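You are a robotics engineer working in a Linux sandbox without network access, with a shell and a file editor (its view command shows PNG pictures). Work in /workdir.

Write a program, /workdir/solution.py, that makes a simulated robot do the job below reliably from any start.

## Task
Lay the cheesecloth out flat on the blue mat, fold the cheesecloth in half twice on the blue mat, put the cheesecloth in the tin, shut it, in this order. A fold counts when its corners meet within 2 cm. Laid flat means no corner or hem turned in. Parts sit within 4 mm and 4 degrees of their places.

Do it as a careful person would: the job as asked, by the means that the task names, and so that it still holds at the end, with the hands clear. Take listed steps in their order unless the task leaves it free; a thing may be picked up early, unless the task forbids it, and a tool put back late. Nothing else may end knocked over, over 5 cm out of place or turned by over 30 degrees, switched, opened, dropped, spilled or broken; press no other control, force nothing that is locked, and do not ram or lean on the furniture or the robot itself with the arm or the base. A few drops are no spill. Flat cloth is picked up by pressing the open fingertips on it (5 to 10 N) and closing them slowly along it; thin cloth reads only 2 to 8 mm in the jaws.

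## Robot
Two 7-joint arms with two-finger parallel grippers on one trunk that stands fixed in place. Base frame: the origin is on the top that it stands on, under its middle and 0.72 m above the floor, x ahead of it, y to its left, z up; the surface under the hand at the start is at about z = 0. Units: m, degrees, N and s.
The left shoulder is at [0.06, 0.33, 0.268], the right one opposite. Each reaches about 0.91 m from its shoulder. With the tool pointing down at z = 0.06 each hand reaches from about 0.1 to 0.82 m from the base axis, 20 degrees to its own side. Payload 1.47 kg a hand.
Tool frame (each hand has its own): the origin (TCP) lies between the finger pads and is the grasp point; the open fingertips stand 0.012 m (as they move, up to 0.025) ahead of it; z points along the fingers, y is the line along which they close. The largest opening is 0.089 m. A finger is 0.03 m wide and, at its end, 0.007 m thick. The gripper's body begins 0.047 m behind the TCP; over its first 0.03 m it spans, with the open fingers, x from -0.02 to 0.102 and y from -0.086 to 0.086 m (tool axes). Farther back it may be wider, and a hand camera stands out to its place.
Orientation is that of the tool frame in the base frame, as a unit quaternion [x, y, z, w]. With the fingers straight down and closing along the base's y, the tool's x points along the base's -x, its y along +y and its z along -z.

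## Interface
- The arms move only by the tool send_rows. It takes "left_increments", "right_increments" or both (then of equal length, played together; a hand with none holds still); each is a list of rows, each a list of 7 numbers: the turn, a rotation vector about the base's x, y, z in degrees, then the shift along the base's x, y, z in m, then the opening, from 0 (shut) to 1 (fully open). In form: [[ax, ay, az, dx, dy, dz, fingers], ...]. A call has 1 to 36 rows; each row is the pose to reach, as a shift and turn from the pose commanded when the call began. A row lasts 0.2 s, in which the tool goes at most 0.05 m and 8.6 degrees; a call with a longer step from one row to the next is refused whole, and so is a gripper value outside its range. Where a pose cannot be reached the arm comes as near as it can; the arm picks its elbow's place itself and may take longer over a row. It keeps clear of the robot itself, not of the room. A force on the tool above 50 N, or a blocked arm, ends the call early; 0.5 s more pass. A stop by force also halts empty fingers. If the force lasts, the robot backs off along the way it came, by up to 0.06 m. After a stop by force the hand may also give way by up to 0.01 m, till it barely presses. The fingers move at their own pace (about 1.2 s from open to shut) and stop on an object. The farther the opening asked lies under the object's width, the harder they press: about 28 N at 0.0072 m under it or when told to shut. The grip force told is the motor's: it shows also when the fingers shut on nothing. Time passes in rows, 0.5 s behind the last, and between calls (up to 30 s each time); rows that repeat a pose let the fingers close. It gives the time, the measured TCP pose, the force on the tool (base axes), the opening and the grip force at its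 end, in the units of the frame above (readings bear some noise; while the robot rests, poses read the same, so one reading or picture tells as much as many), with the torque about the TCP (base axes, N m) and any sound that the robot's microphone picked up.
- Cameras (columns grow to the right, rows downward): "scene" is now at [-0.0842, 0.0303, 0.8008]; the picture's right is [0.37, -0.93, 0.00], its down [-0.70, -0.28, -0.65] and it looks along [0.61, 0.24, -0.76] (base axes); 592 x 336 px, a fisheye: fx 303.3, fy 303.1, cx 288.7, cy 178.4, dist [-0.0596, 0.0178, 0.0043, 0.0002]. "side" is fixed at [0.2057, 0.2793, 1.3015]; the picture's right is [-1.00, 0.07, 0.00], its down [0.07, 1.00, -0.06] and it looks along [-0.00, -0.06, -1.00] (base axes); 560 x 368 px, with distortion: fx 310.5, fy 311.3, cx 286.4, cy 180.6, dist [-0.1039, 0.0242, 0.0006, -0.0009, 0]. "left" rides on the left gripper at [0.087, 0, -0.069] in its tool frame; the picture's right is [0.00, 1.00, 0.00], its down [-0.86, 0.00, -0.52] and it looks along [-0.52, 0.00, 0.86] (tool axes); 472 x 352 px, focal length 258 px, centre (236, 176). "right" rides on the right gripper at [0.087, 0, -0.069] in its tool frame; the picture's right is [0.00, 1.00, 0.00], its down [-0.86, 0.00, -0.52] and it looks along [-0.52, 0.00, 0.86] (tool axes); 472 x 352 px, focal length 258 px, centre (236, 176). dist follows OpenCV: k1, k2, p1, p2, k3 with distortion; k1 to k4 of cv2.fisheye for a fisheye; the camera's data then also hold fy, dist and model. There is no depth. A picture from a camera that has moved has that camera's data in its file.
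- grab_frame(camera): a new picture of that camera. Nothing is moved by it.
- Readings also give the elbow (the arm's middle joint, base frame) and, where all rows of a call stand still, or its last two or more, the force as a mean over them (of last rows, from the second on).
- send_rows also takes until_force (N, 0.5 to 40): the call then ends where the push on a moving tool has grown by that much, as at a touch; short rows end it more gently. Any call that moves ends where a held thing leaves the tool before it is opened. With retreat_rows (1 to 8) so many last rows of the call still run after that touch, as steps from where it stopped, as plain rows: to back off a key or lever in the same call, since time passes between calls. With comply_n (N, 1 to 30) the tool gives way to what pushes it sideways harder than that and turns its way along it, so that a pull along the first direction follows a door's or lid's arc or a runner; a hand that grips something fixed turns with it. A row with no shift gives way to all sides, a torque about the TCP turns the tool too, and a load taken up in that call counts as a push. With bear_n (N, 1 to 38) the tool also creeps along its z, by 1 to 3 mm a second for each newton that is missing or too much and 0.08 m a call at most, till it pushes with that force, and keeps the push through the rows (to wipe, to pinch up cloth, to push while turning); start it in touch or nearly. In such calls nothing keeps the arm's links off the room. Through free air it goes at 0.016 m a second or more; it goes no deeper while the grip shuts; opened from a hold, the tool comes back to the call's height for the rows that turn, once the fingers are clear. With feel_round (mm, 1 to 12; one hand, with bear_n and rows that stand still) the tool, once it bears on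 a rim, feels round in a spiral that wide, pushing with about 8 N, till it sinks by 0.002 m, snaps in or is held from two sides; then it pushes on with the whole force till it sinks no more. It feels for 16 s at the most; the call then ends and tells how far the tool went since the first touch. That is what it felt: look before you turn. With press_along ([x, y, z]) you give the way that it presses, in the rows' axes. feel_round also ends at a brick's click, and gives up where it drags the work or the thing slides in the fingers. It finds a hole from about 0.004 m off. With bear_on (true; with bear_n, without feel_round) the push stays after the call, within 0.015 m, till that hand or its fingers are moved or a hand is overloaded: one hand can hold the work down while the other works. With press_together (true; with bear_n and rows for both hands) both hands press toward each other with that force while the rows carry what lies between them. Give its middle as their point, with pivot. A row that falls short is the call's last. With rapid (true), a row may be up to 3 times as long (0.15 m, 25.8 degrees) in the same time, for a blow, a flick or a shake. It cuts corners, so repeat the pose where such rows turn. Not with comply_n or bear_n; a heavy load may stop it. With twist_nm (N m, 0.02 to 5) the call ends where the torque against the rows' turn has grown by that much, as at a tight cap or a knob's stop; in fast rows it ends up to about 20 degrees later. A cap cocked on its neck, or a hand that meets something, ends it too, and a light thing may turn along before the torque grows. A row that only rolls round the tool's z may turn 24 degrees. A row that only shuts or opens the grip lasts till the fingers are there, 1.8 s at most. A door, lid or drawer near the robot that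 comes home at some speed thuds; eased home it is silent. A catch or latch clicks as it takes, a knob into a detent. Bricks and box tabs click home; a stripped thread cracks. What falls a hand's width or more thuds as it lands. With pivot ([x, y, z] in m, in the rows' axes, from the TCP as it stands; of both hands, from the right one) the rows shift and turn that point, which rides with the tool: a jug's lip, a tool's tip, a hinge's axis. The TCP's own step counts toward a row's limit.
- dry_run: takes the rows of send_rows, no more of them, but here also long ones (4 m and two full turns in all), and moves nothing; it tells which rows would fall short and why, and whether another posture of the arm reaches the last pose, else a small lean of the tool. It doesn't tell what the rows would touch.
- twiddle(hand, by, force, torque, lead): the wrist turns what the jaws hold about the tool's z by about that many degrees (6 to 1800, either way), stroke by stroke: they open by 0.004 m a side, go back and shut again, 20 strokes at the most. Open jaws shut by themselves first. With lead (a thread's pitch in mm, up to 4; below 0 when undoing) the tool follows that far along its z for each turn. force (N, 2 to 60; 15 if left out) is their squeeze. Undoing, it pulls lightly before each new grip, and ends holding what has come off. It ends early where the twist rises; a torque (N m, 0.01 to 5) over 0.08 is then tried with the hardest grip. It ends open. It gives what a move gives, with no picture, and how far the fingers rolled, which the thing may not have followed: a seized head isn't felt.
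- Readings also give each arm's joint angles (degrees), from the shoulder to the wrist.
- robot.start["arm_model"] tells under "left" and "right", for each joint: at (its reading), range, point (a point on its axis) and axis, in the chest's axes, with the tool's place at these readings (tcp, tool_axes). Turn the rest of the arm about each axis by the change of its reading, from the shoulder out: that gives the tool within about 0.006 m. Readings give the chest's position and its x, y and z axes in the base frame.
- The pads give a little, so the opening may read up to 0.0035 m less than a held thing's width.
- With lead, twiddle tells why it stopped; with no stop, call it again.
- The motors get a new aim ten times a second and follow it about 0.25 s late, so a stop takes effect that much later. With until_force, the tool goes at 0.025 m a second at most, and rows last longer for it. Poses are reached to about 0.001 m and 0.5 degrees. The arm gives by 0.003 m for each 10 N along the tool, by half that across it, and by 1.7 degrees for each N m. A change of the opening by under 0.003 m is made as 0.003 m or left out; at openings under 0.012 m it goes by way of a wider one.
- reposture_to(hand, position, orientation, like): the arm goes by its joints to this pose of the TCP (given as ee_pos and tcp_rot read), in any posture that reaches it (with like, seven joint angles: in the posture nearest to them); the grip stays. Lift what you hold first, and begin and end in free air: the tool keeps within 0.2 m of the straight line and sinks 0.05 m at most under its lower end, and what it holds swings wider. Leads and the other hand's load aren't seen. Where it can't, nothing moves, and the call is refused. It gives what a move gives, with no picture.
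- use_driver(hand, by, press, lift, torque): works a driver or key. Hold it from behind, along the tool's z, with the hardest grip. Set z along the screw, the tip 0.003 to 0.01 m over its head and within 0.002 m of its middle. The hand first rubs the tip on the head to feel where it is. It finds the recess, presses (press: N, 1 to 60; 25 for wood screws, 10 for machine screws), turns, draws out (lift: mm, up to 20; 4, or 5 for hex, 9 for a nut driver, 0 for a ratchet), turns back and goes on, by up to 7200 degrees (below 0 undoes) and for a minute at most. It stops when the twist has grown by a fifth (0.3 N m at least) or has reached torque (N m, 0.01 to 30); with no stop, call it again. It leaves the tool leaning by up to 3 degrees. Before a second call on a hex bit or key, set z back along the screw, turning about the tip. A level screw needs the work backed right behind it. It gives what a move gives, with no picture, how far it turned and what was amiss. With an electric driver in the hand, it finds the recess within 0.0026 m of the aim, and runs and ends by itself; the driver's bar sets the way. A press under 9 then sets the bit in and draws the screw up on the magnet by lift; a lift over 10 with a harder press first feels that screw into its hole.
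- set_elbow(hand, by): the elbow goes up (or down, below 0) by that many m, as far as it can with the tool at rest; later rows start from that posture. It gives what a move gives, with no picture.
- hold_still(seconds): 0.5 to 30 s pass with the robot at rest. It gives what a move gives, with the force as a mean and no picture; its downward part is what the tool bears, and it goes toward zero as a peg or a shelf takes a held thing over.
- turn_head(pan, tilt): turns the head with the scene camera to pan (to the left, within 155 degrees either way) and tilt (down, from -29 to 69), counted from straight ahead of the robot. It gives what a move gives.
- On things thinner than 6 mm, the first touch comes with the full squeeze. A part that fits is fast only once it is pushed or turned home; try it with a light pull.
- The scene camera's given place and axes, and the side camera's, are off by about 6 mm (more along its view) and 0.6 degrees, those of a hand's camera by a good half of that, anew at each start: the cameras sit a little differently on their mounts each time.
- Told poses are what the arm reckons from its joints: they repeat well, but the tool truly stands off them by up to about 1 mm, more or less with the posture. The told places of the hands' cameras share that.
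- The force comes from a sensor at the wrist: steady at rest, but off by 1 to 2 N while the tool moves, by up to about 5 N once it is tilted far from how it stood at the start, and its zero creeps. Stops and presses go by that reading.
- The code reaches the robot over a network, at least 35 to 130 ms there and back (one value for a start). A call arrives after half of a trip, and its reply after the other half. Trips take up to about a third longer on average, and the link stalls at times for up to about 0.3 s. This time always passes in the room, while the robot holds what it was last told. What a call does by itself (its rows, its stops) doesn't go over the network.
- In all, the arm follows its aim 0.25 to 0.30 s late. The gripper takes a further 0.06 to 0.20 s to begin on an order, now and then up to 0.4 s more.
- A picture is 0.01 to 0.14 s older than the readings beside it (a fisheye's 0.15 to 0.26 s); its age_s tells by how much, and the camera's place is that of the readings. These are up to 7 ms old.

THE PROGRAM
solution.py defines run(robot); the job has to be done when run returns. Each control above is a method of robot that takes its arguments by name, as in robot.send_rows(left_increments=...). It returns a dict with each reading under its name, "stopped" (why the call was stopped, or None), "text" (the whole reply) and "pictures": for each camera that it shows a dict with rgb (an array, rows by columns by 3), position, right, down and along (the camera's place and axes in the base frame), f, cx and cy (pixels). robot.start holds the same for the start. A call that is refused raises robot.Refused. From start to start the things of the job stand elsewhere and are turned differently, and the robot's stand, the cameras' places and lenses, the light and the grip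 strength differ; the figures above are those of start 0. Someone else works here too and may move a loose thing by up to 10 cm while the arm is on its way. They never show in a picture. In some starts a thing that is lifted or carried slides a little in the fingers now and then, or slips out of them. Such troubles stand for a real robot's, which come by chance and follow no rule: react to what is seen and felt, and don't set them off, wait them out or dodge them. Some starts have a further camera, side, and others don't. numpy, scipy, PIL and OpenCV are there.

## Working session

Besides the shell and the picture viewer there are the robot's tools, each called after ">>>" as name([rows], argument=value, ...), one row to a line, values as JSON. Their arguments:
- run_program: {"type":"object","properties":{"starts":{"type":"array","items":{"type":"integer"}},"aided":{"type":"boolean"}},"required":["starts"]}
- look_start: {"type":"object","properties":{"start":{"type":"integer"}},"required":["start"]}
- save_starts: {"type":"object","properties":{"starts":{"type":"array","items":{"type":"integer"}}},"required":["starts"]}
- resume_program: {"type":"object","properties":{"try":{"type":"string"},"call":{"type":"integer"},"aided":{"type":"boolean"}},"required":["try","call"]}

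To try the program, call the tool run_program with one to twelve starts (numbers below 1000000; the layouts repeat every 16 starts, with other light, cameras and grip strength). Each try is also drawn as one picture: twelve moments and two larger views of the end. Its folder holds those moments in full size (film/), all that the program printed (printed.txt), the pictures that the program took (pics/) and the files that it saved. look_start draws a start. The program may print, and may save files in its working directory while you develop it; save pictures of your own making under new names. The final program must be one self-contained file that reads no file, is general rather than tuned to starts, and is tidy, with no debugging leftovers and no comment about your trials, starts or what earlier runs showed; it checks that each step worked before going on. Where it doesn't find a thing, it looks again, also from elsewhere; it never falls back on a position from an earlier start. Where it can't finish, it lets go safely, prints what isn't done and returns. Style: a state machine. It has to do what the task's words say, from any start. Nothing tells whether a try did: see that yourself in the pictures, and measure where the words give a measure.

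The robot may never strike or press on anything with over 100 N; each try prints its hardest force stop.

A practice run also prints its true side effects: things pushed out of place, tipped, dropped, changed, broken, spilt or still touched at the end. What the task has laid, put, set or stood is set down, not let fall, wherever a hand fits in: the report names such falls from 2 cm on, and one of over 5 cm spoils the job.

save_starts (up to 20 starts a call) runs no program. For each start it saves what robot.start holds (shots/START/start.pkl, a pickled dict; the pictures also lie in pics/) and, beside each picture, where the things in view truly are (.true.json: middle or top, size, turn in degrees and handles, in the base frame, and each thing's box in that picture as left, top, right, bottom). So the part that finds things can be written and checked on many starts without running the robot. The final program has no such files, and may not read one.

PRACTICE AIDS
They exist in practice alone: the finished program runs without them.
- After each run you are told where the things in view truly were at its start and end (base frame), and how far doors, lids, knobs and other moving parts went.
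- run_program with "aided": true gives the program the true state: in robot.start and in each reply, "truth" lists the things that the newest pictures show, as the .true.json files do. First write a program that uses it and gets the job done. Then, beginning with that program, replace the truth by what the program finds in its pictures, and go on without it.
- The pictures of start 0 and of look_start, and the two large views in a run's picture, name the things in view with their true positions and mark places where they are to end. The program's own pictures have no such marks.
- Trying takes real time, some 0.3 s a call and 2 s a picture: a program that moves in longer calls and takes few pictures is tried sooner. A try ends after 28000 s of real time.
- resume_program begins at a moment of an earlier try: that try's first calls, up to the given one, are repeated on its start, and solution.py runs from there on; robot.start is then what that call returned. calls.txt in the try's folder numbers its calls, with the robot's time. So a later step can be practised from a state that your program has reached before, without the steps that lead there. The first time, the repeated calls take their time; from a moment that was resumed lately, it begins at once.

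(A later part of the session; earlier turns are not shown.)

```bash
cd /workdir; ls; cat build.sh; wc -l src/*; cat src/a_geo.py src/b_body.py
```

```text
build.sh
dev
pics
runs
shots
solution.py
src
src_011
src_018
src_020
src_029
src_034
src_036
src_040
start0
cat src/a_geo.py src/b_body.py src/c_see.py src/d_job.py src/z_dev.py src/$1.py > solution.py
   155 src/a_geo.py
   212 src/b_body.py
   462 src/c_see.py
   706 src/d_job.py
    67 src/x1.py
    47 src/x10.py
    81 src/x11.py
    31 src/x12.py
    20 src/x13.py
    19 src/x14.py
    56 src/x15.py
    68 src/x16.py
    15 src/x17.py
    18 src/x18.py
   110 src/x2.py
    95 src/x3.py
     6 src/x4.py
    47 src/x5.py
    30 src/x6.py
     6 src/x7.py
    41 src/x8.py
    42 src/x9.py
    71 src/z_dev.py
     9 src/z_exp.py
    18 src/z_resume.py
  2432 total
"""Lays a cheesecloth flat on the mat, folds it twice, puts it in the tin and shuts the tin."""
import math
from contextlib import suppress
from dataclasses import dataclass, replace

import cv2
import numpy as np
from scipy import ndimage, optimize
from scipy.spatial.transform import Rotation

HANDS = ('left', 'right')
OTHER = {'left': 'right', 'right': 'left'}
SHOULDER = {'left': np.array([0.06, 0.33]), 'right': np.array([0.06, -0.33])}
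JAW = 0.0887                                # widest opening
TIPS = 0.025                                # from the TCP to the shut fingertips
EYE = np.array([0.087, 0.0, -0.069])        # the hand camera in the tool frame
MOUNT_PLAY = np.array([0.003, 0.003, 0.004, 0.006, 0.006, 0.006])     # how far off its mount may be, m and rad
HAND_BALLS = np.array([[0, -0.035, -0.06, 0.033], [0, 0.035, -0.06, 0.033], [0, 0, -0.11, 0.045], [0.075, 0, -0.08, 0.033],
                       [0.045, 0, -0.12, 0.025], [0, 0, -0.17, 0.043], [0, 0, -0.24, 0.048]])      # x, y, z, radius
UP = np.array([0.0, 0.0, 1.0])
FINGERS_DOWN = Rotation.from_quat([0, 1, 0, 0])

MAT_TOP = 0.003
CLOTH_SIDE = 0.298
TIN_SIDE, TIN_RIM = 0.216, 0.05
LID_SIDE, LID_TOP, LID_SHUT = 0.224, 0.019, 0.056       # its top on the table and on the tin


class Setback(Exception):
    """A step did not go as planned; the job looks again and goes on from what it sees."""


# ---------------------------------------------------------------- geometry

def unit(degrees):
    return np.array([math.cos(math.radians(degrees)), math.sin(math.radians(degrees))])


def heading(v):
    return math.degrees(math.atan2(v[1], v[0]))


def wrap(degrees, period=360):
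    return (degrees + period / 2) % period - period / 2


def length(v):
    return float(np.linalg.norm(v))


def direction(v):
    return v / length(v)


def cross(a, b):
    return a[..., 0] * b[..., 1] - a[..., 1] * b[..., 0]


def azimuth(hand, point):
    return heading(np.asarray(point)[:2] - SHOULDER[hand])


def relief(hand, point, way=None):
    """The lean that eases the arm: fingertips inward at a point near the shoulder, outward at a far one.
    With way, the lean keeps to that line."""
    outward = unit(azimuth(hand, point))
    if way is not None:
        outward = way * math.copysign(1, way @ outward)
    return outward if length(np.asarray(point)[:2] - SHOULDER[hand]) > 0.45 else -outward


def wrist_yaw(hand, point, yaw):
    """The same yaw, counted within the range that the wrist has at that point."""
    middle = azimuth(hand, point) - 180
    return middle + wrap(yaw - middle)


class Pose:
    """A tool pose. The jaws close along yaw + 90 and the camera stands toward yaw + 180.
    lean is a level vector that says where the fingertips point; its length is in degrees."""

    def __init__(self, pos, yaw, lean=(0, 0)):
        self.pos, self.yaw, self.lean = np.array(pos, float), float(yaw), np.array(lean, float)
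        self.rot = Rotation.from_rotvec([self.lean[1], -self.lean[0], 0], degrees=True) \
            * Rotation.from_euler('z', self.yaw, degrees=True) * FINGERS_DOWN

    @classmethod
    def placing(cls, tool_point, place, yaw, lean=(0, 0)):
        """The pose that brings a point of the tool to a place."""
        pose = cls(place, yaw, lean)
        return pose.moved(-pose.rot.apply(tool_point))

    @classmethod
    def tips_at(cls, place, yaw, lean=(0, 0)):
        return cls.placing([0, 0, TIPS], place, yaw, lean)

    @property
    def tips(self):
        return self.pos + self.rot.apply([0, 0, TIPS])

    def moved(self, shift):
        return Pose(self.pos + shift, self.yaw, self.lean)

    def toward(self, other, share):
        return Pose(self.pos + (other.pos - self.pos) * share, self.yaw + (other.yaw - self.yaw) * share,
                    self.lean + (other.lean - self.lean) * share)

    def angle_to(self, other):
        return math.degrees((other.rot * self.rot.inv()).magnitude())

    def room_to(self, other):
        """The space between two hands at these poses."""
        mine, theirs = (pose.pos + pose.rot.apply(HAND_BALLS[:, :3]) for pose in (self, other))
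        return (np.linalg.norm(mine[:, None] - theirs, axis=2) - HAND_BALLS[:, 3:] - HAND_BALLS[:, 3]).min()


class ArmModel:
    """Foresees the joint angles and the elbow's place, which the robot picks by itself."""

    def __init__(self, hand, model, chest):
        self.hand, self.zero = hand, np.radians(model['at'])
        self.points, self.tcp = np.array(model['point']) + chest, np.array(model['tcp']) + chest
        self.axes = np.array([direction(np.array(axis)) for axis in model['axis']])
        self.tool = np.array(model['tool_axes']).T

    def forward(self, joints):
        """The TCP, the tool's axes, and a point on and the axis of each joint."""
        turn, shift, points, axes = np.eye(3), np.zeros(3), [], []
        for point, axis, angle in zip(self.points, self.axes, joints - self.zero):
            points.append(turn @ point + shift)
            axes.append(turn @ axis)
            step = cv2.Rodrigues(axis * angle)[0]
            turn, shift = turn @ step, shift + turn @ (point - step @ point)
        return turn @ self.tcp + shift, turn @ self.tool, np.array(points), np.array(axes)

    def solve(self, joints, pose, steps, movable=1.0):
        """The joints (degrees) that reach the pose with the least change, the elbow, and what error is left."""
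        joints, goal = np.radians(joints), pose.rot.as_matrix()
        for _ in range(steps):
            tcp, tool, points, axes = self.forward(joints)
            error = np.r_[pose.pos - tcp, 0.3 * cv2.Rodrigues(goal @ tool.T)[0].ravel()]
            if length(error) < 5e-4:
                break
            jacobian = np.vstack([np.cross(axes, tcp - points).T, 0.3 * axes.T]) * movable
            change = jacobian.T @ np.linalg.solve(jacobian @ jacobian.T + 1e-5 * np.eye(6), error)
            joints = joints + change / max(1, length(change) / 0.6)
        return np.degrees(joints), points[3], length(error)

    def upright(self, pose):
        """The posture for a pose that has the elbow straight above the line from shoulder to wrist."""
        side = -1 if self.hand == 'left' else 1
        bearing = azimuth(self.hand, pose.pos - pose.rot.apply([0, 0, 0.25]))
        guess = [side * bearing, 0, 0, 120, 0, 60, -side * (pose.yaw - bearing + 180)]
        return self.solve(guess, pose, 14, np.array([1, 1, 0, 1, 1, 1, 1]))


# ---------------------------------------------------------------- the arms

class Body:
    """Moves the arms. It keeps them from stretching fully, winding up, or backing an elbow into the room."""
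    ROW = 0.2

    def __init__(self, robot):
        self.robot, self.now = robot, dict(robot.start)
        chest = np.array(robot.start['chest position'])
        self.model = {h: ArmModel(h, robot.start['arm_model'][h], chest) for h in HANDS}
        self.grip = {h: min(1.0, self.gap(h) / JAW) for h in HANDS}
        self.elbow_limit = -0.05

    def gap(self, hand):
        return self.now[hand + '_finger_gap']

    def joints(self, hand):
        return self.now[hand + '_joint angles']

    def pose(self, hand):
        pos, rot = np.array(self.now[hand + '_ee_pos']), Rotation.from_quat(self.now[hand + '_tcp_rot'])
        z = rot.apply([0, 0, 1])
        lean = unit(heading(z)) * math.degrees(math.atan2(length(z[:2]), -z[2]))
        yaw = heading((Rotation.from_rotvec([-lean[1], lean[0], 0], degrees=True) * rot).apply([-1, 0, 0]))
        wound = azimuth(hand, pos) - 180 + self.joints(hand)[6] * (1 if hand == 'left' else -1)
        return Pose(pos, wound + wrap(yaw - wound), lean)

    def call(self, control, **arguments):
        try:
            reply = getattr(self.robot, control)(**arguments)
        except self.robot.Refused as refusal:
            raise Setback(f'{control} was refused: {refusal}') from None
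        self.now.update(reply)
        return reply

    def picture(self, camera):
        return self.call('grab_frame', camera=camera)['pictures'][camera]

    def sound(self, posture, spare=0.0):
        """Whether a posture keeps within the limits; spare (0 to 1) asks for room beyond them."""
        joints, elbow, error = posture
        return (error < 0.004 and 20 + 30 * spare < joints[3] < 178 - 8 * spare and abs(joints[6]) < 174 - 4 * spare
                and elbow[0] > max(self.elbow_limit + 0.04, -0.04) * spare + self.elbow_limit * (1 - spare))

    def easy(self, hand, pose, spare=1.0):
        return (pose.pos + pose.rot.apply(EYE))[0] > self.elbow_limit and self.sound(self.model[hand].upright(pose), spare)

    def eased(self, hand, place, yaw, way=None, lean=(0, 0), spare=1.0):
        """The fingertips at a place, the tool leaning no more than the arm needs: along way, or else radially."""
        for more in range(0, 50, 5):
            pose = Pose.tips_at(place, yaw, lean + more * relief(hand, place, way))
            if self.easy(hand, pose, spare):
                return pose
        raise Setback(f'the {hand} hand does not reach {np.round(place, 2)}')

    def route(self, goals, speed, turn):
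        """Rows for each hand through its poses; the hands pass their poses together."""
        goals = {h: g if isinstance(g, list) else [g] for h, g in goals.items()}
        last, rows = {h: self.pose(h) for h in goals}, {h: [] for h in goals}
        for i in range(max(map(len, goals.values()))):
            ahead = {h: g[min(i, len(g) - 1)] for h, g in goals.items()}
            seconds = max(max(length(ahead[h].pos - last[h].pos) / speed,
                              math.hypot(ahead[h].yaw - last[h].yaw, length(ahead[h].lean - last[h].lean)) / turn)
                          for h in goals)
            count = max(1, math.ceil(seconds / self.ROW - 0.01))
            for h in goals:
                rows[h] += [last[h].toward(ahead[h], k / count) for k in range(1, count + 1)]
            last = ahead
        return rows

    def passable(self, hand, rows):
        joints = self.joints(hand)
        for pose in rows:
            posture = self.model[hand].solve(joints, pose, 4)
            joints = posture[0]
            if not self.sound(posture):
                return False
        return True

    def apart(self, rows):
        """Whether the hands keep clear of each other."""
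        here = {hand: self.pose(hand) for hand in HANDS}
        count = len(next(iter(rows.values())))
        least = min(0.012, here['left'].room_to(here['right']) - 0.002)
        return all(left.room_to(right) > least for left, right in zip(*(rows.get(h, [here[h]] * count) for h in HANDS)))

    def relieved(self, hand, rows):
        """The same path of the fingertips, the tool leaning by as much more as the arm needs to pass."""
        rise = np.minimum(1, 3 * np.arange(1, len(rows) + 1) / len(rows))
        for more in range(0, 35, 5):
            for shares in (np.minimum(rise, np.r_[rise[-2::-1], 0]), rise):
                leaning = [Pose.tips_at(pose.tips, pose.yaw, pose.lean + more * share * relief(hand, pose.tips))
                           for pose, share in zip(rows, shares)]
                if self.passable(hand, leaning):
                    return leaning
        return rows

    def play(self, rows, grips=None, **options):
        """Sends the rows, in as many calls as it takes. grips gives each hand's opening, one for all rows or one each."""
        count = len(next(iter(rows.values())))
        grips = {h: np.broadcast_to((grips or {}).get(h, self.grip[h]), count) for h in rows}
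        done = 0
        while done < count:
            starts = {h: self.pose(h) for h in rows}
            end = min(count, done + 36)
            end = next((i for i in range(done + 1, end) if any(abs(rows[h][i].yaw - starts[h].yaw) > 150 for h in rows)), end)
            increments = {h + '_increments': [[*(pose.rot * starts[h].rot.inv()).as_rotvec(degrees=True).tolist(),
                                               *(pose.pos - starts[h].pos).tolist(), float(grip)]
                                              for pose, grip in zip(rows[h][done:end], grips[h][done:end])] for h in rows}
            self.grip.update({h: float(grips[h][end - 1]) for h in rows})
            reply = self.call('send_rows', **increments, **options)
            if reply['stopped']:
                break
            done = end
        return reply

    def move(self, goals, speed=0.22, turn=38, grips=None, wait=0, may_lean=False, **options):
        """Moves the hands along straight lines. With a stop asked for in options, tells whether that stop came."""
        rows = self.route(goals, speed, turn)
        if may_lean:
            rows = self.route({h: self.relieved(h, poses) for h, poses in rows.items()}, min(0.24, 1.5 * speed), turn)
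        for hand, poses in rows.items():
            if not self.passable(hand, poses):
                raise Setback(f'the {hand} arm cannot go straight to {poses[-1].pos.round(2)}')
            poses += poses[-1:] * wait
        if not self.apart(rows):
            raise Setback('the hands would come too near each other')
        stopped = self.play(rows, grips, **options)['stopped']
        if stopped and 'left the tool' in stopped and all(self.grip[hand] > 0 for hand in rows):
            return self.move(goals, speed, turn, grips, wait, may_lean, **options)     # open jaws have merely come off the cloth
        if stopped and not options:
            raise Setback(stopped)
        for hand, poses in rows.items():
            if not options and length(poses[-1].pos - self.pose(hand).pos) > 0.015:
                raise Setback(f'the {hand} hand fell short of {poses[-1].pos.round(2)}')
        return bool(stopped)

    def direct(self, hand, poses):
        """Whether the hand had best go through the poses in straight lines, rather than take a new posture."""
        here, rows = self.pose(hand), self.route({hand: poses}, 0.22, 38)
        return (length(poses[0].pos - here.pos) < 0.35 and abs(poses[0].yaw - here.yaw) < 65 and abs(self.joints(hand)[2]) < 25
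                and self.passable(hand, rows[hand]) and self.apart(rows))

    def reposture(self, hand, pose):
        """Goes to a pose by the joints. Where the robot finds no such way, it goes in straight lines, first up and ahead."""
        posture = self.model[hand].upright(pose)
        if not self.sound(posture):
            raise Setback(f'the {hand} hand does not reach {pose.pos.round(2)}')
        try:
            self.call('reposture_to', hand=hand, position=pose.pos.tolist(), orientation=pose.rot.as_quat().tolist(),
                      like=posture[0].tolist())
        except Setback:
            here = self.pose(hand)
            self.move({hand: [self.eased(hand, np.maximum(here.tips, [0.3, -1, 0.18]), here.yaw), pose]}, may_lean=True)

    def go(self, hand, pose):
        """Takes an empty hand to a pose, from free air to free air, and opens it."""
        if self.direct(hand, [pose]):
            self.move({hand: pose}, grips={hand: 1.0})
            return
        self.reposture(hand, pose)
        if self.grip[hand] < 0.95:
            self.set_grips({hand: 1.0})

    def hover(self, poses, opening, height=0.05):
        """Brings empty hands to that height over their poses."""
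        for hand, pose in poses.items():
            if not self.direct(hand, [pose.moved(height * UP), pose]):
                self.reposture(hand, self.eased(hand, pose.tips + (height + 0.04) * UP, pose.yaw))
        self.move({h: pose.moved(height * UP) for h, pose in poses.items()}, grips=dict.fromkeys(poses, opening))

    def close_together(self):
        return length(self.pose('left').tips - self.pose('right').tips) < 0.19

    def withdraw(self, hands):
        """Lifts open hands clear: away from their own arm's foot where they are close to it, and the right one away from the left."""
        if self.close_together():
            self.move({hand: self.pose(hand).moved(0.05 * UP) for hand in hands})
            if 'right' in hands:
                self.move({'right': self.pose('right').moved([0, -0.2, 0.04])}, may_lean=True)
            return
        goals = {}
        for hand in hands:
            here = self.pose(hand)
            away = np.r_[unit(azimuth(hand, here.tips)), 0] * max(0, 0.16 - length(here.tips[:2] - SHOULDER[hand]))
            goals[hand] = [here.moved(0.035 * UP + 0.3 * away), self.eased(hand, here.tips + 0.09 * UP + away, here.yaw)]
        self.move(goals, may_lean=True)

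    def park(self, hand):
        pose = Pose.tips_at([0.38, 0.56, 0.2], -150) if hand == 'left' else Pose.tips_at([0.40, -0.42, 0.2], -180)
        if length(pose.pos - self.pose(hand).pos) > 0.02:
            self.go(hand, pose)

    def set_grips(self, grips):
        self.call('send_rows', **{h + '_increments': [[0] * 6 + [grip]] for h, grip in grips.items()})
        self.grip.update(grips)

    def view_pose(self, hand, point, height, yaws=None):
        """An easy pose from which the hand's camera, that high up, has the point in the part of its picture above the fingers."""
        here, options = self.pose(hand), []
        for yaw in yaws if yaws is not None else [here.yaw, *range(-360, 0, 45)]:
            yaw = wrist_yaw(hand, point, yaw)
            for lean in (15, 0, 30, -15):
                eye = np.r_[point[:2] - unit(yaw) * height * math.tan(math.radians(22 - lean)), height]
                pose = Pose.placing(EYE, eye, yaw, -unit(yaw) * lean)
                options.append((abs(yaw - here.yaw) + 3 * abs(lean - 12) + 200 * length(pose.pos - here.pos), pose))
        for _, pose in sorted(options, key=lambda option: option[0]):
            if self.easy(hand, pose):
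                return pose
        raise Setback(f'the {hand} camera cannot be brought over {np.round(point, 2)}')
```

```bash
cd /workdir; cat src/c_see.py
```

```text
# ---------------------------------------------------------------- seeing

CLOTH_BLUE, METAL_BLUE = 0.2, 0.36          # how much bluer than the wood they are


def project(camera, points):
    """Where points of the base frame fall in the picture of a hand's camera."""
    offset = np.asarray(points, float) - camera['position']
    depth = np.maximum(offset @ camera['along'], 1e-6)
    return np.stack([camera['cx'] - 0.5 + camera['f'] * (offset @ camera['right']) / depth,
                     camera['cy'] - 0.5 + camera['f'] * (offset @ camera['down']) / depth], -1)


def on_level(camera, pixels, level):
    """Where the rays through pixels meet a level."""
    rays = np.c_[(pixels + 0.5 - [camera['cx'], camera['cy']]) / camera['f'], np.ones(len(pixels))] \
        @ np.array([camera['right'], camera['down'], camera['along']])
    eye = np.asarray(camera['position'])
    return eye[:2] + rays[:, :2] * ((level - eye[2]) / rays[:, 2])[:, None]


def remounted(camera, error):
    """The camera's data, corrected by a shift and a turn in its own axes."""
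    axes = np.array([camera['right'], camera['down'], camera['along']]).T
    right, down, along = (axes @ Rotation.from_rotvec(error[3:]).as_matrix()).T
    return {**camera, 'position': camera['position'] + axes @ error[:3], 'right': right, 'down': down, 'along': along}


def blueness(rgb):
    """A measure of hue that shade does not change: least on wood, more on cloth and metal, most on the mat."""
    logs = np.log(cv2.GaussianBlur(rgb.astype(np.float32), (0, 0), 0.7) + 4)
    return logs[..., 2] - 0.5 * (logs[..., 0] + logs[..., 1])


def disc(radius):
    return cv2.getStructuringElement(cv2.MORPH_ELLIPSE, (2 * radius + 1, 2 * radius + 1))


def opened(mask, radius):
    return cv2.morphologyEx(mask.astype(np.uint8), cv2.MORPH_OPEN, disc(radius)) > 0


def grown(mask, radius):
    return cv2.dilate(mask.astype(np.uint8), disc(radius)) > 0


def largest(mask):
    labels, count = ndimage.label(mask)
    return labels == 1 + np.bincount(labels.ravel())[1:].argmax() if count else mask


def unhidden(camera):
    """The pixels that show neither the hand's own fingers nor the feet of the arms and the head."""
    value = camera['rgb'].max(2)
    free = np.zeros(value.shape, np.uint8)
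    free[2:-2, 2:-2] = 1
    dark = value < 0.42 * np.percentile(value, 75)
    dark[:205] = False
    labels, _ = ndimage.label(opened(dark, 2))
    free[grown(np.isin(labels, np.setdiff1d(labels[-12:], [0])), 4)] = 0
    ring = np.array([unit(a) for a in range(0, 360, 20)])
    posts = [(SHOULDER[h], radius, top) for h in HANDS for radius, top in ((0.066, 0.012), (0.05, 0.2))]
    for middle, radius, top in posts + [(np.array([-0.01, 0.0]), 0.075, 0.12)]:
        points = np.array([[*(middle + radius * d), z] for d in ring for z in (0, top)])
        points = points[(points - camera['position']) @ camera['along'] > 0.02]
        if len(points) > 2:
            cv2.fillConvexPoly(free, cv2.convexHull(project(camera, points).round().astype(np.int32)), 0)
    return free


class TopView:
    """A picture redrawn as from straight above on one level, in cells of 1 mm: rows run along x, columns along y.
    Its blueness is counted from that of the wood."""
    CELL = 0.001

    def __init__(self, camera, wood, level, low, high, edge_x=np.inf):
        self.origin = np.array(low, float)
        self.x, self.y = np.meshgrid(*(np.arange(a, b, self.CELL) for a, b in zip(low, high)), indexing='ij')
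        self.pixels = project(camera, np.stack([self.x, self.y, np.full_like(self.x, level)], -1)).astype(np.float32)
        eye = camera['position']
        on_table = eye[0] + (self.x - eye[0]) * eye[2] / (eye[2] - level) < edge_x
        self.seen = (self.warp(unhidden(camera).astype(np.float32)) > 0.99) & on_table
        blue = blueness(camera['rgb']) - wood
        glaring_cloth = (camera['rgb'][..., 0] > 244) & (blue < min(METAL_BLUE, -wood) - 0.03)
        self.blue = self.warp(np.where(glaring_cloth, np.minimum(blue, CLOTH_BLUE), blue))
        self.light = self.warp(np.log(cv2.GaussianBlur(camera['rgb'].astype(np.float32).mean(2), (0, 0), 0.8) + 4))

    def offsets(self, place, yaw):
        """How far each cell lies from a place, along a heading and to the left of it."""
        return [(self.x - place[0]) * way[0] + (self.y - place[1]) * way[1] for way in (unit(yaw), unit(yaw + 90))]

    def warp(self, image):
        return cv2.remap(image, self.pixels[..., 0], self.pixels[..., 1], cv2.INTER_LINEAR)

    def place(self, cells):
        return self.origin + np.asarray(cells, float)[..., ::-1] * self.CELL

    def cell(self, places):
        return ((np.asarray(places) - self.origin) / self.CELL)[..., ::-1]

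    def sample(self, image, places):
        cells = self.cell(places)
        return ndimage.map_coordinates(image.astype(np.float32), [cells[..., 1], cells[..., 0]], order=1)

    def outline(self, mask):
        """The edge of a mask as points 1 mm apart, anticlockwise."""
        contours = cv2.findContours(mask.astype(np.uint8), cv2.RETR_EXTERNAL, cv2.CHAIN_APPROX_NONE)[0]
        points = ndimage.gaussian_filter1d(self.place(max(contours, key=len)[:, 0]), 1.2, axis=0, mode='wrap')
        if cross(points, np.roll(points, -1, 0)).sum() < 0:
            points = points[::-1]
        points = np.vstack([points, points[:1]])
        along = np.r_[0, np.cumsum(np.linalg.norm(np.diff(points, axis=0), axis=1))]
        steps = np.arange(0, along[-1], self.CELL)
        return np.stack([np.interp(steps, along, points[:, k]) for k in (0, 1)], 1)


@dataclass
class Box:
    """A rectangle seen from above; its length runs along its yaw."""
    middle: np.ndarray
    yaw: float
    length: float
    width: float
    top: float = 0.0

    def corner_toward(self, way):
        axes = unit(self.yaw) * self.length / 2, unit(self.yaw + 90) * self.width / 2
        return self.middle + sum(axis * np.sign(axis @ way) for axis in axes)


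def blobs(view, mask):
    """The smallest box round each part of a mask."""
    for contour in cv2.findContours(mask.astype(np.uint8), cv2.RETR_EXTERNAL, cv2.CHAIN_APPROX_SIMPLE)[0]:
        a, b, c, _ = view.place(cv2.boxPoints(cv2.minAreaRect(contour)))
        short, long = sorted((b - a, c - b), key=length)
        yield Box((a + c) / 2, heading(long), length(long), length(short))


def fit_line(points):
    middle = points.mean(0)
    way = np.linalg.svd(points - middle, full_matrices=False)[2][0]
    return middle, way if way @ (points[-1] - points[0]) > 0 else -way


def meet(a, b):
    return a[0] + a[1] * cross(b[0] - a[0], b[1]) / cross(a[1], b[1])


@dataclass
class Corner:
    """A corner of the cloth's outline. Its hems run from the tip; the second lies anticlockwise of the first."""
    tip: np.ndarray
    hems: tuple
    runs: tuple = (0.0, 0.0)        # how far each hem stays straight
    score: float = 0.0              # near 1 for a true corner that lies flat, less for the end of a fold

    @property
    def angle(self):
        return math.degrees(math.atan2(cross(*self.hems), self.hems[0] @ self.hems[1]))

    @property
    def out(self):
        return -direction(self.hems[0] + self.hems[1])


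def straight_run(points):
    """How many of the points lie on a line from the first on."""
    count = 10
    while count < len(points):
        middle, way = fit_line(points[:count + 2])
        if np.abs(cross(points[:count + 2] - middle, way)).max() > 0.0012 + 0.00002 * count:
            break
        count += 2 + count // 20
    return count


class Cloth:
    """The cloth in one view: its outline and the corners of that."""

    def __init__(self, view, mask):
        self.view, self.mask, self.edge = view, mask, view.outline(mask)
        self.area = mask.sum() * view.CELL ** 2
        self.middle = np.array([view.x[mask].mean(), view.y[mask].mean()])
        self.in_sight = view.sample(ndimage.distance_transform_edt(view.seen) * view.CELL, self.edge) > 0.005
        self.corners = sorted(self.find_corners(), key=lambda corner: -corner.score)

    @classmethod
    def find(cls, view, bluest=0.45):
        """The largest patch of the cloth's hue; bluest is where it ends against a bluer ground."""
        core = largest(opened((view.blue > 0.13) & (view.blue < 0.255) & view.seen, 4))
        if core.sum() < 2500:
            return None
        labels, _ = ndimage.label(opened((view.blue > 0.10) & (view.blue < bluest) & view.seen, 2) & grown(core, 12))
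        return cls(view, ndimage.binary_fill_holes(labels == np.bincount(labels[core]).argmax()))

    def box(self):
        return max(blobs(self.view, self.mask), key=lambda box: box.length)

    def crease(self):
        """The length of the longest dark line well inside the outline: the edge of a layer that lies awry."""
        light = self.view.light
        dip = cv2.medianBlur(((light - 3) * 80).clip(0, 255).astype(np.uint8), 21) / 80 + 3 - light
        inner = ndimage.distance_transform_edt(self.mask & self.view.seen) * self.view.CELL > 0.024
        return max((line.length for line in blobs(self.view, grown((dip > 0.07) & inner, 1))), default=0.0)

    def bluntest(self):
        """The corner of the box that the outline stays farthest from: the outline's nearest point, and the step from that to the corner."""
        box = self.box()
        corners = [box.corner_toward(unit(box.yaw + turn)) for turn in range(45, 360, 90)]
        nearest = [self.edge[np.linalg.norm(self.edge - corner, axis=1).argmin()] for corner in corners]
        return max(((point, corner - point) for point, corner in zip(nearest, corners)), key=lambda pair: length(pair[1]))

    def rim(self, place, out):
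        """Where the outline ends, going out along the line through a place."""
        ahead = self.edge[np.abs(cross(self.edge - place, out)) < 0.015]
        if not len(ahead):
            raise Setback('the cloth is not where it was')
        return place + out * ((ahead - place) @ out).max()

    def by_corner(self, place, end, side, inset):
        """On the end of the cloth that is at a place, the point that far in from one side."""
        return self.rim(self.rim(place - 0.03 * end, side) - inset * side, end)

    def tip_toward(self, way):
        return self.edge[np.argmax(self.edge @ way)]

    def find_corners(self):
        edge, count = self.edge, len(self.edge)
        before, after = edge - np.roll(edge, 9, 0), np.roll(edge, -9, 0) - edge
        bend = np.degrees(np.arctan2(cross(before, after), (before * after).sum(1)))
        for i in np.flatnonzero((bend > 38) & (bend == ndimage.maximum_filter1d(bend, 19, mode='wrap')) & self.in_sight):
            sides = [edge[(i + sign * np.arange(4, min(420, count // 2))) % count] for sign in (1, -1)]
            runs = [straight_run(side) for side in sides]
            lines = [fit_line(side[:min(run, 36)]) for side, run in zip(sides, runs)]
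            corner = Corner(edge[i], (lines[0][1], lines[1][1]), tuple((run + 4) * 0.001 for run in runs))
            if 25 < corner.angle < 140:
                corner.tip = meet(*lines)
                blunt = np.linalg.norm(edge - corner.tip, axis=1).min()
                corner.score = min(1, min(corner.runs) / 0.035) \
                    * math.exp(-((corner.angle - 90) / 18) ** 2 - (max(0, blunt - 0.0025) / 0.002) ** 2)
                yield corner

    def corner_toward(self, way, reach=0.025):
        """The best corner at the cloth's far end in a direction; where there is none, one made up at that end."""
        end = self.tip_toward(way)
        there = [c for c in self.corners if (end - c.tip) @ way < reach and c.score > 0.08]
        return there[0] if there else Corner(end, (unit(heading(way) + 135), unit(heading(way) - 135)))


def mat_rim(camera):
    """The pixels, to a fraction, at which the mat borders on the table, and the blueness of that wood."""
    blue, free = blueness(camera['rgb']), unhidden(camera) > 0
    core = largest(opened((blue > 0.28) & free, 2))
    around = grown(core, 10) & ~grown(core, 6) & free
    if core.sum() < 4000 or not around.any():
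        return np.zeros((0, 2)), 0.0
    wood = float(np.median(blue[around & (blue < np.percentile(blue[around], 15) + 0.09)]))
    mat = ndimage.binary_fill_holes((blue > (wood + np.median(blue[core])) / 2) & grown(core, 3))
    bare = (np.abs(blue - wood) < 0.1) & free
    rim = mat & grown(~mat, 1) & ~grown(opened(~(bare | grown(mat, 4)), 1) | ~free, 6)
    contrast = cv2.GaussianBlur(camera['rgb'][..., 2].astype(np.float32) - camera['rgb'][..., 0], (0, 0), 1.0)
    sides = [cv2.blur(contrast * m, (17, 17))[rim] / cv2.blur(m.astype(np.float32), (17, 17))[rim].clip(1e-3)
             for m in (~grown(~mat, 3), bare & ~grown(mat, 3))]
    slope = np.stack(np.gradient(contrast)[::-1], -1)[rim]
    steps = ((sides[0] + sides[1]) / 2 - contrast[rim]) / (slope ** 2).sum(1).clip(1.0)
    return np.argwhere(rim)[:, ::-1] + slope * steps[:, None], wood


def fit_mat(sightings, low, high):
    """From the mat's rim as one camera saw it from several sides: the mat's extent and the error of that camera's mount."""
    def misses(x):
        found = [x[4:] / MOUNT_PLAY]
        for camera, pixels in sightings:
            true = remounted(camera, x[4:])
            gaps = []
            for side in range(4):
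                facing = (true['position'][side % 2] - x[side]) * (1 if side > 1 else -1) > 0
                gaps.append(on_level(true, pixels[::3], 0.0 if facing else MAT_TOP)[:, side % 2] - x[side])
            found.append(np.take_along_axis(np.array(gaps), np.abs(gaps).argmin(0)[None], 0)[0] / 0.002)
        return np.concatenate(found)

    x = optimize.least_squares(misses, np.r_[low, high, np.zeros(6)], loss='cauchy', f_scale=2, x_scale=0.003).x
    return x[:2], x[2:4], x[4:]


def fit_metal(view, guess):
    """Fits a square to the outline of a metal thing against the wood or the mat; None unless most of its sides show."""
    square = guess
    for reach in (0.02, 0.007):
        offsets, points, sides = np.arange(reach, -reach, -0.0005), [], []
        for side in range(4):
            out, along = unit(square.yaw + 90 * side), unit(square.yaw + 90 * side + 90)
            for share in np.linspace(-0.42, 0.42, 25):
                line = square.middle + along * square.length * share + out * (square.length / 2 + offsets[:, None])
                blue, seen = view.sample(view.blue, line), view.sample(view.seen, line) > 0.99
                metal, ground = (blue > 0.15) & (blue < 0.75), (blue < 0.08) | (blue > 0.9)
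                steps = np.flatnonzero(ground[:-12] & ~metal[6:-6] & metal[7:-5] & metal[12:]) + 6
                steps = [i for i in steps if seen[i - 6:i + 6].all()]
                if steps:
                    points.append(line[min(steps, key=lambda i: abs(offsets[i]))])
                    sides.append(side)
        if (np.bincount(sides, minlength=4) >= 6).sum() < 3:
            return None
        points, sides = np.array(points), np.array(sides)

        def misses(x):
            angles = np.radians(x[2] + 90 * sides)
            return ((points - x[:2]) * np.c_[np.cos(angles), np.sin(angles)]).sum(1) - x[3] / 2

        fit = optimize.least_squares(misses, [*square.middle, square.yaw, square.length], loss='cauchy', f_scale=0.001,
                                     x_scale=[1, 1, 500, 1])
        square = Box(fit.x[:2], fit.x[2], fit.x[3], fit.x[3])
    return square if (np.abs(fit.fun) < 0.002).sum() > 40 else None


class Scene:
    """Finds the things of the job with the hands' cameras."""

    def __init__(self, body):
        self.body = body
        self.mount = {hand: np.zeros(6) for hand in HANDS}
        self.wood = {}
        self.mat_low = self.mat_high = self.edge_x = None

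    def camera(self, hand):
        return remounted(self.body.picture(hand), self.mount[hand])

    def look(self, hand, point, height, yaws=None):
        self.body.go(hand, self.body.view_pose(hand, np.asarray(point, float), height, yaws))
        return self.camera(hand)

    def find_mat(self):
        for point in ((0.32, 0.15), (0.35, 0.28), (0.35, -0.05), (0.22, 0.12)):
            camera = self.look('right', point, 0.45, [-180, -135])
            rim, wood = mat_rim(camera)
            if len(rim) > 100:
                low, high = np.percentile(on_level(camera, rim, MAT_TOP), [1, 99], axis=0)
                if (high - low).min() > CLOTH_SIDE:
                    self.mat_low, self.mat_high = low, high
                    return camera, rim, wood
        raise Setback('the mat is not in sight')

    def calibrate(self, hand, first=None):
        """Looks at the mat from several sides, which tells how the camera truly sits on its hand."""
        self.mount[hand] = np.zeros(6)
        if first is None:
            camera = self.look(hand, (self.mat_low + self.mat_high) / 2 + [0.06, 0], 0.42, [-180])
            first = camera, *mat_rim(camera)
        sightings, self.wood[hand] = [first[:2]], first[2]
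        corner = np.array([self.mat_high[0], self.mat_low[1]])
        for offset, yaw in (((-0.04, 0.03), -100), ((-0.02, 0.11), -180), ((-0.04, 0.03), -260)):
            camera = self.look(hand, corner + offset, 0.21, [yaw])
            sightings.append((camera, mat_rim(camera)[0]))
        if min(len(rim) for _, rim in sightings) < 60:
            raise Setback('the rim of the mat is not in sight')
        low, high, error = fit_mat(sightings, self.mat_low, self.mat_high)
        if np.abs(error / MOUNT_PLAY).max() > 5:
            raise Setback('the pictures of the mat do not agree')
        self.mount[hand], self.mat_low, self.mat_high = error, low, high

    def find_table_edge(self, camera):
        view = TopView(camera, self.wood['right'], 0.0, [self.mat_high[0] + 0.008, self.mat_low[1]], self.mat_high + [0.1, 0])
        wooden = ((np.abs(view.blue) < 0.1) & view.seen).sum(1) > 0.5 * view.seen.sum(1)
        first = np.argmax(wooden)
        self.edge_x = view.x[first + np.argmin(np.r_[wooden[first:-1], False]), 0]

    def view(self, hand, camera, level, low, high):
        return TopView(camera, self.wood[hand], level, low, high, self.edge_x - 0.002)

    def cloth(self, hand, camera, level=MAT_TOP + 0.001):
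        """The cloth, if it shows on the mat or to the right of it."""
        return Cloth.find(self.view(hand, camera, level, (0.0, self.mat_low[1] - 0.42), (self.edge_x, self.mat_high[1] + 0.03)))

    def cloth_in_tin(self, camera, tin):
        view = self.view('left', camera, 0.012, tin.middle - 0.16, tin.middle + 0.16)
        view.seen &= np.abs(view.offsets(tin.middle, tin.yaw)).max(0) < TIN_SIDE / 2 - 0.014
        return Cloth.find(view, 0.26)

    def cloth_beyond(self, camera, place, out):
        """Whether cloth lies on the mat from a place outward."""
        view = self.view('left', camera, MAT_TOP + 0.001, place - 0.07, place + 0.07)
        along, across = view.offsets(place, heading(out))
        cloth = opened((view.blue > 0.1) & (view.blue < 0.3) & view.seen, 3)
        return (cloth & (along > -0.015) & (along < 0.04) & (np.abs(across) < 0.03)).sum() > 300

    def shelf_view(self, camera, level):
        """The table to the left of the mat."""
        return self.view('left', camera, level, (-0.25, self.mat_high[1] - 0.2), (self.edge_x, self.mat_high[1] + 0.55))

    def search(self, name, points, spot):
        """Looks over the points in turn till spot finds a thing, then measures it from straight above."""
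        for point in points:
            for _ in range(3):
                try:
                    camera = self.look('left', point, 0.38, [-90, -135, -180, -45, -225])
                except Setback:
                    break
                rough, exact = spot(camera)
                if rough is None:
                    break
                if exact is not None and length(exact.middle - point) < 0.04:
                    return exact
                point = (exact or rough).middle
        raise Setback(f'the {name} is not in sight')

    def spot_tin(self, camera):
        view = self.shelf_view(camera, TIN_RIM)
        metal = ndimage.binary_fill_holes((view.blue > 0.15) & view.seen)
        bars = [bar.middle for bar in self.bars(view)]
        boxes = [box for box in blobs(view, opened(metal & ~grown(view.blue > 0.55, 3), 6))
                 if 0.1 < box.width and box.length < 0.26 and all(length(bar - box.middle) > 0.1 for bar in bars)]
        if not boxes:
            return None, None
        rough = max(boxes, key=lambda box: box.width)
        return rough, self.measure_tin(view, rough)

    @staticmethod
    def measure_tin(view, rough):
        tin = fit_metal(view, Box(rough.middle, wrap(rough.yaw, 90), TIN_SIDE, TIN_SIDE))
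        return tin if tin and abs(tin.length - TIN_SIDE) < 0.007 else None

    def follow_tin(self, camera, last):
        """The tin in a picture that shows it in part, sought from its last place outward."""
        view, steps = self.shelf_view(camera, TIN_RIM), np.arange(-4, 5) * 0.025
        for shift in sorted((np.array([x, y]) for x in steps for y in steps), key=length):
            tin = self.measure_tin(view, replace(last, middle=last.middle + shift))
            if tin:
                return tin
        return None

    @staticmethod
    def bars(view):
        """Blue patches as small as the lid's handle."""
        return [box for box in blobs(view, opened((view.blue > 0.6) & view.seen, 2))
                if 0.06 < box.length < 0.11 and 0.008 < box.width < 0.04]

    def spot_lid(self, camera):
        """The lid, with its yaw along its handle; its height follows from how large it looks."""
        bars = self.bars(self.shelf_view(camera, LID_TOP + 0.012))
        if not bars:
            return None, None
        for level in (LID_TOP, LID_SHUT):
            bar = (self.bars(self.shelf_view(camera, level + 0.012)) or bars)[0]
            lid = fit_metal(self.shelf_view(camera, level), Box(bar.middle, bar.yaw, LID_SIDE, LID_SIDE))
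            if lid:
                eye, scale = camera['position'], (LID_SIDE + 0.001) / lid.length
                top = eye[2] + (level - eye[2]) * scale
                if abs(top - level) < 0.02:
                    return bar, Box(eye[:2] + (lid.middle - eye[:2]) * scale, lid.yaw, LID_SIDE, LID_SIDE, top)
        return bars[0], None

    def beside_mat(self, *offsets):
        return [np.array([self.mat_high[0], self.mat_high[1]]) + offset for offset in offsets]

    def find_tin(self, last=None):
        points = self.beside_mat((-0.12, 0.15), (-0.15, 0.3), (-0.3, 0.22))
        return self.search('tin', ([last.middle] if last else []) + points, self.spot_tin)

    def find_lid(self, last=None):
        points = self.beside_mat((-0.42, 0.22), (-0.3, 0.32), (-0.12, 0.15), (-0.1, 0.32), (-0.15, -0.05))
        return self.search('lid', ([last.middle] if last else []) + points, self.spot_lid)
```

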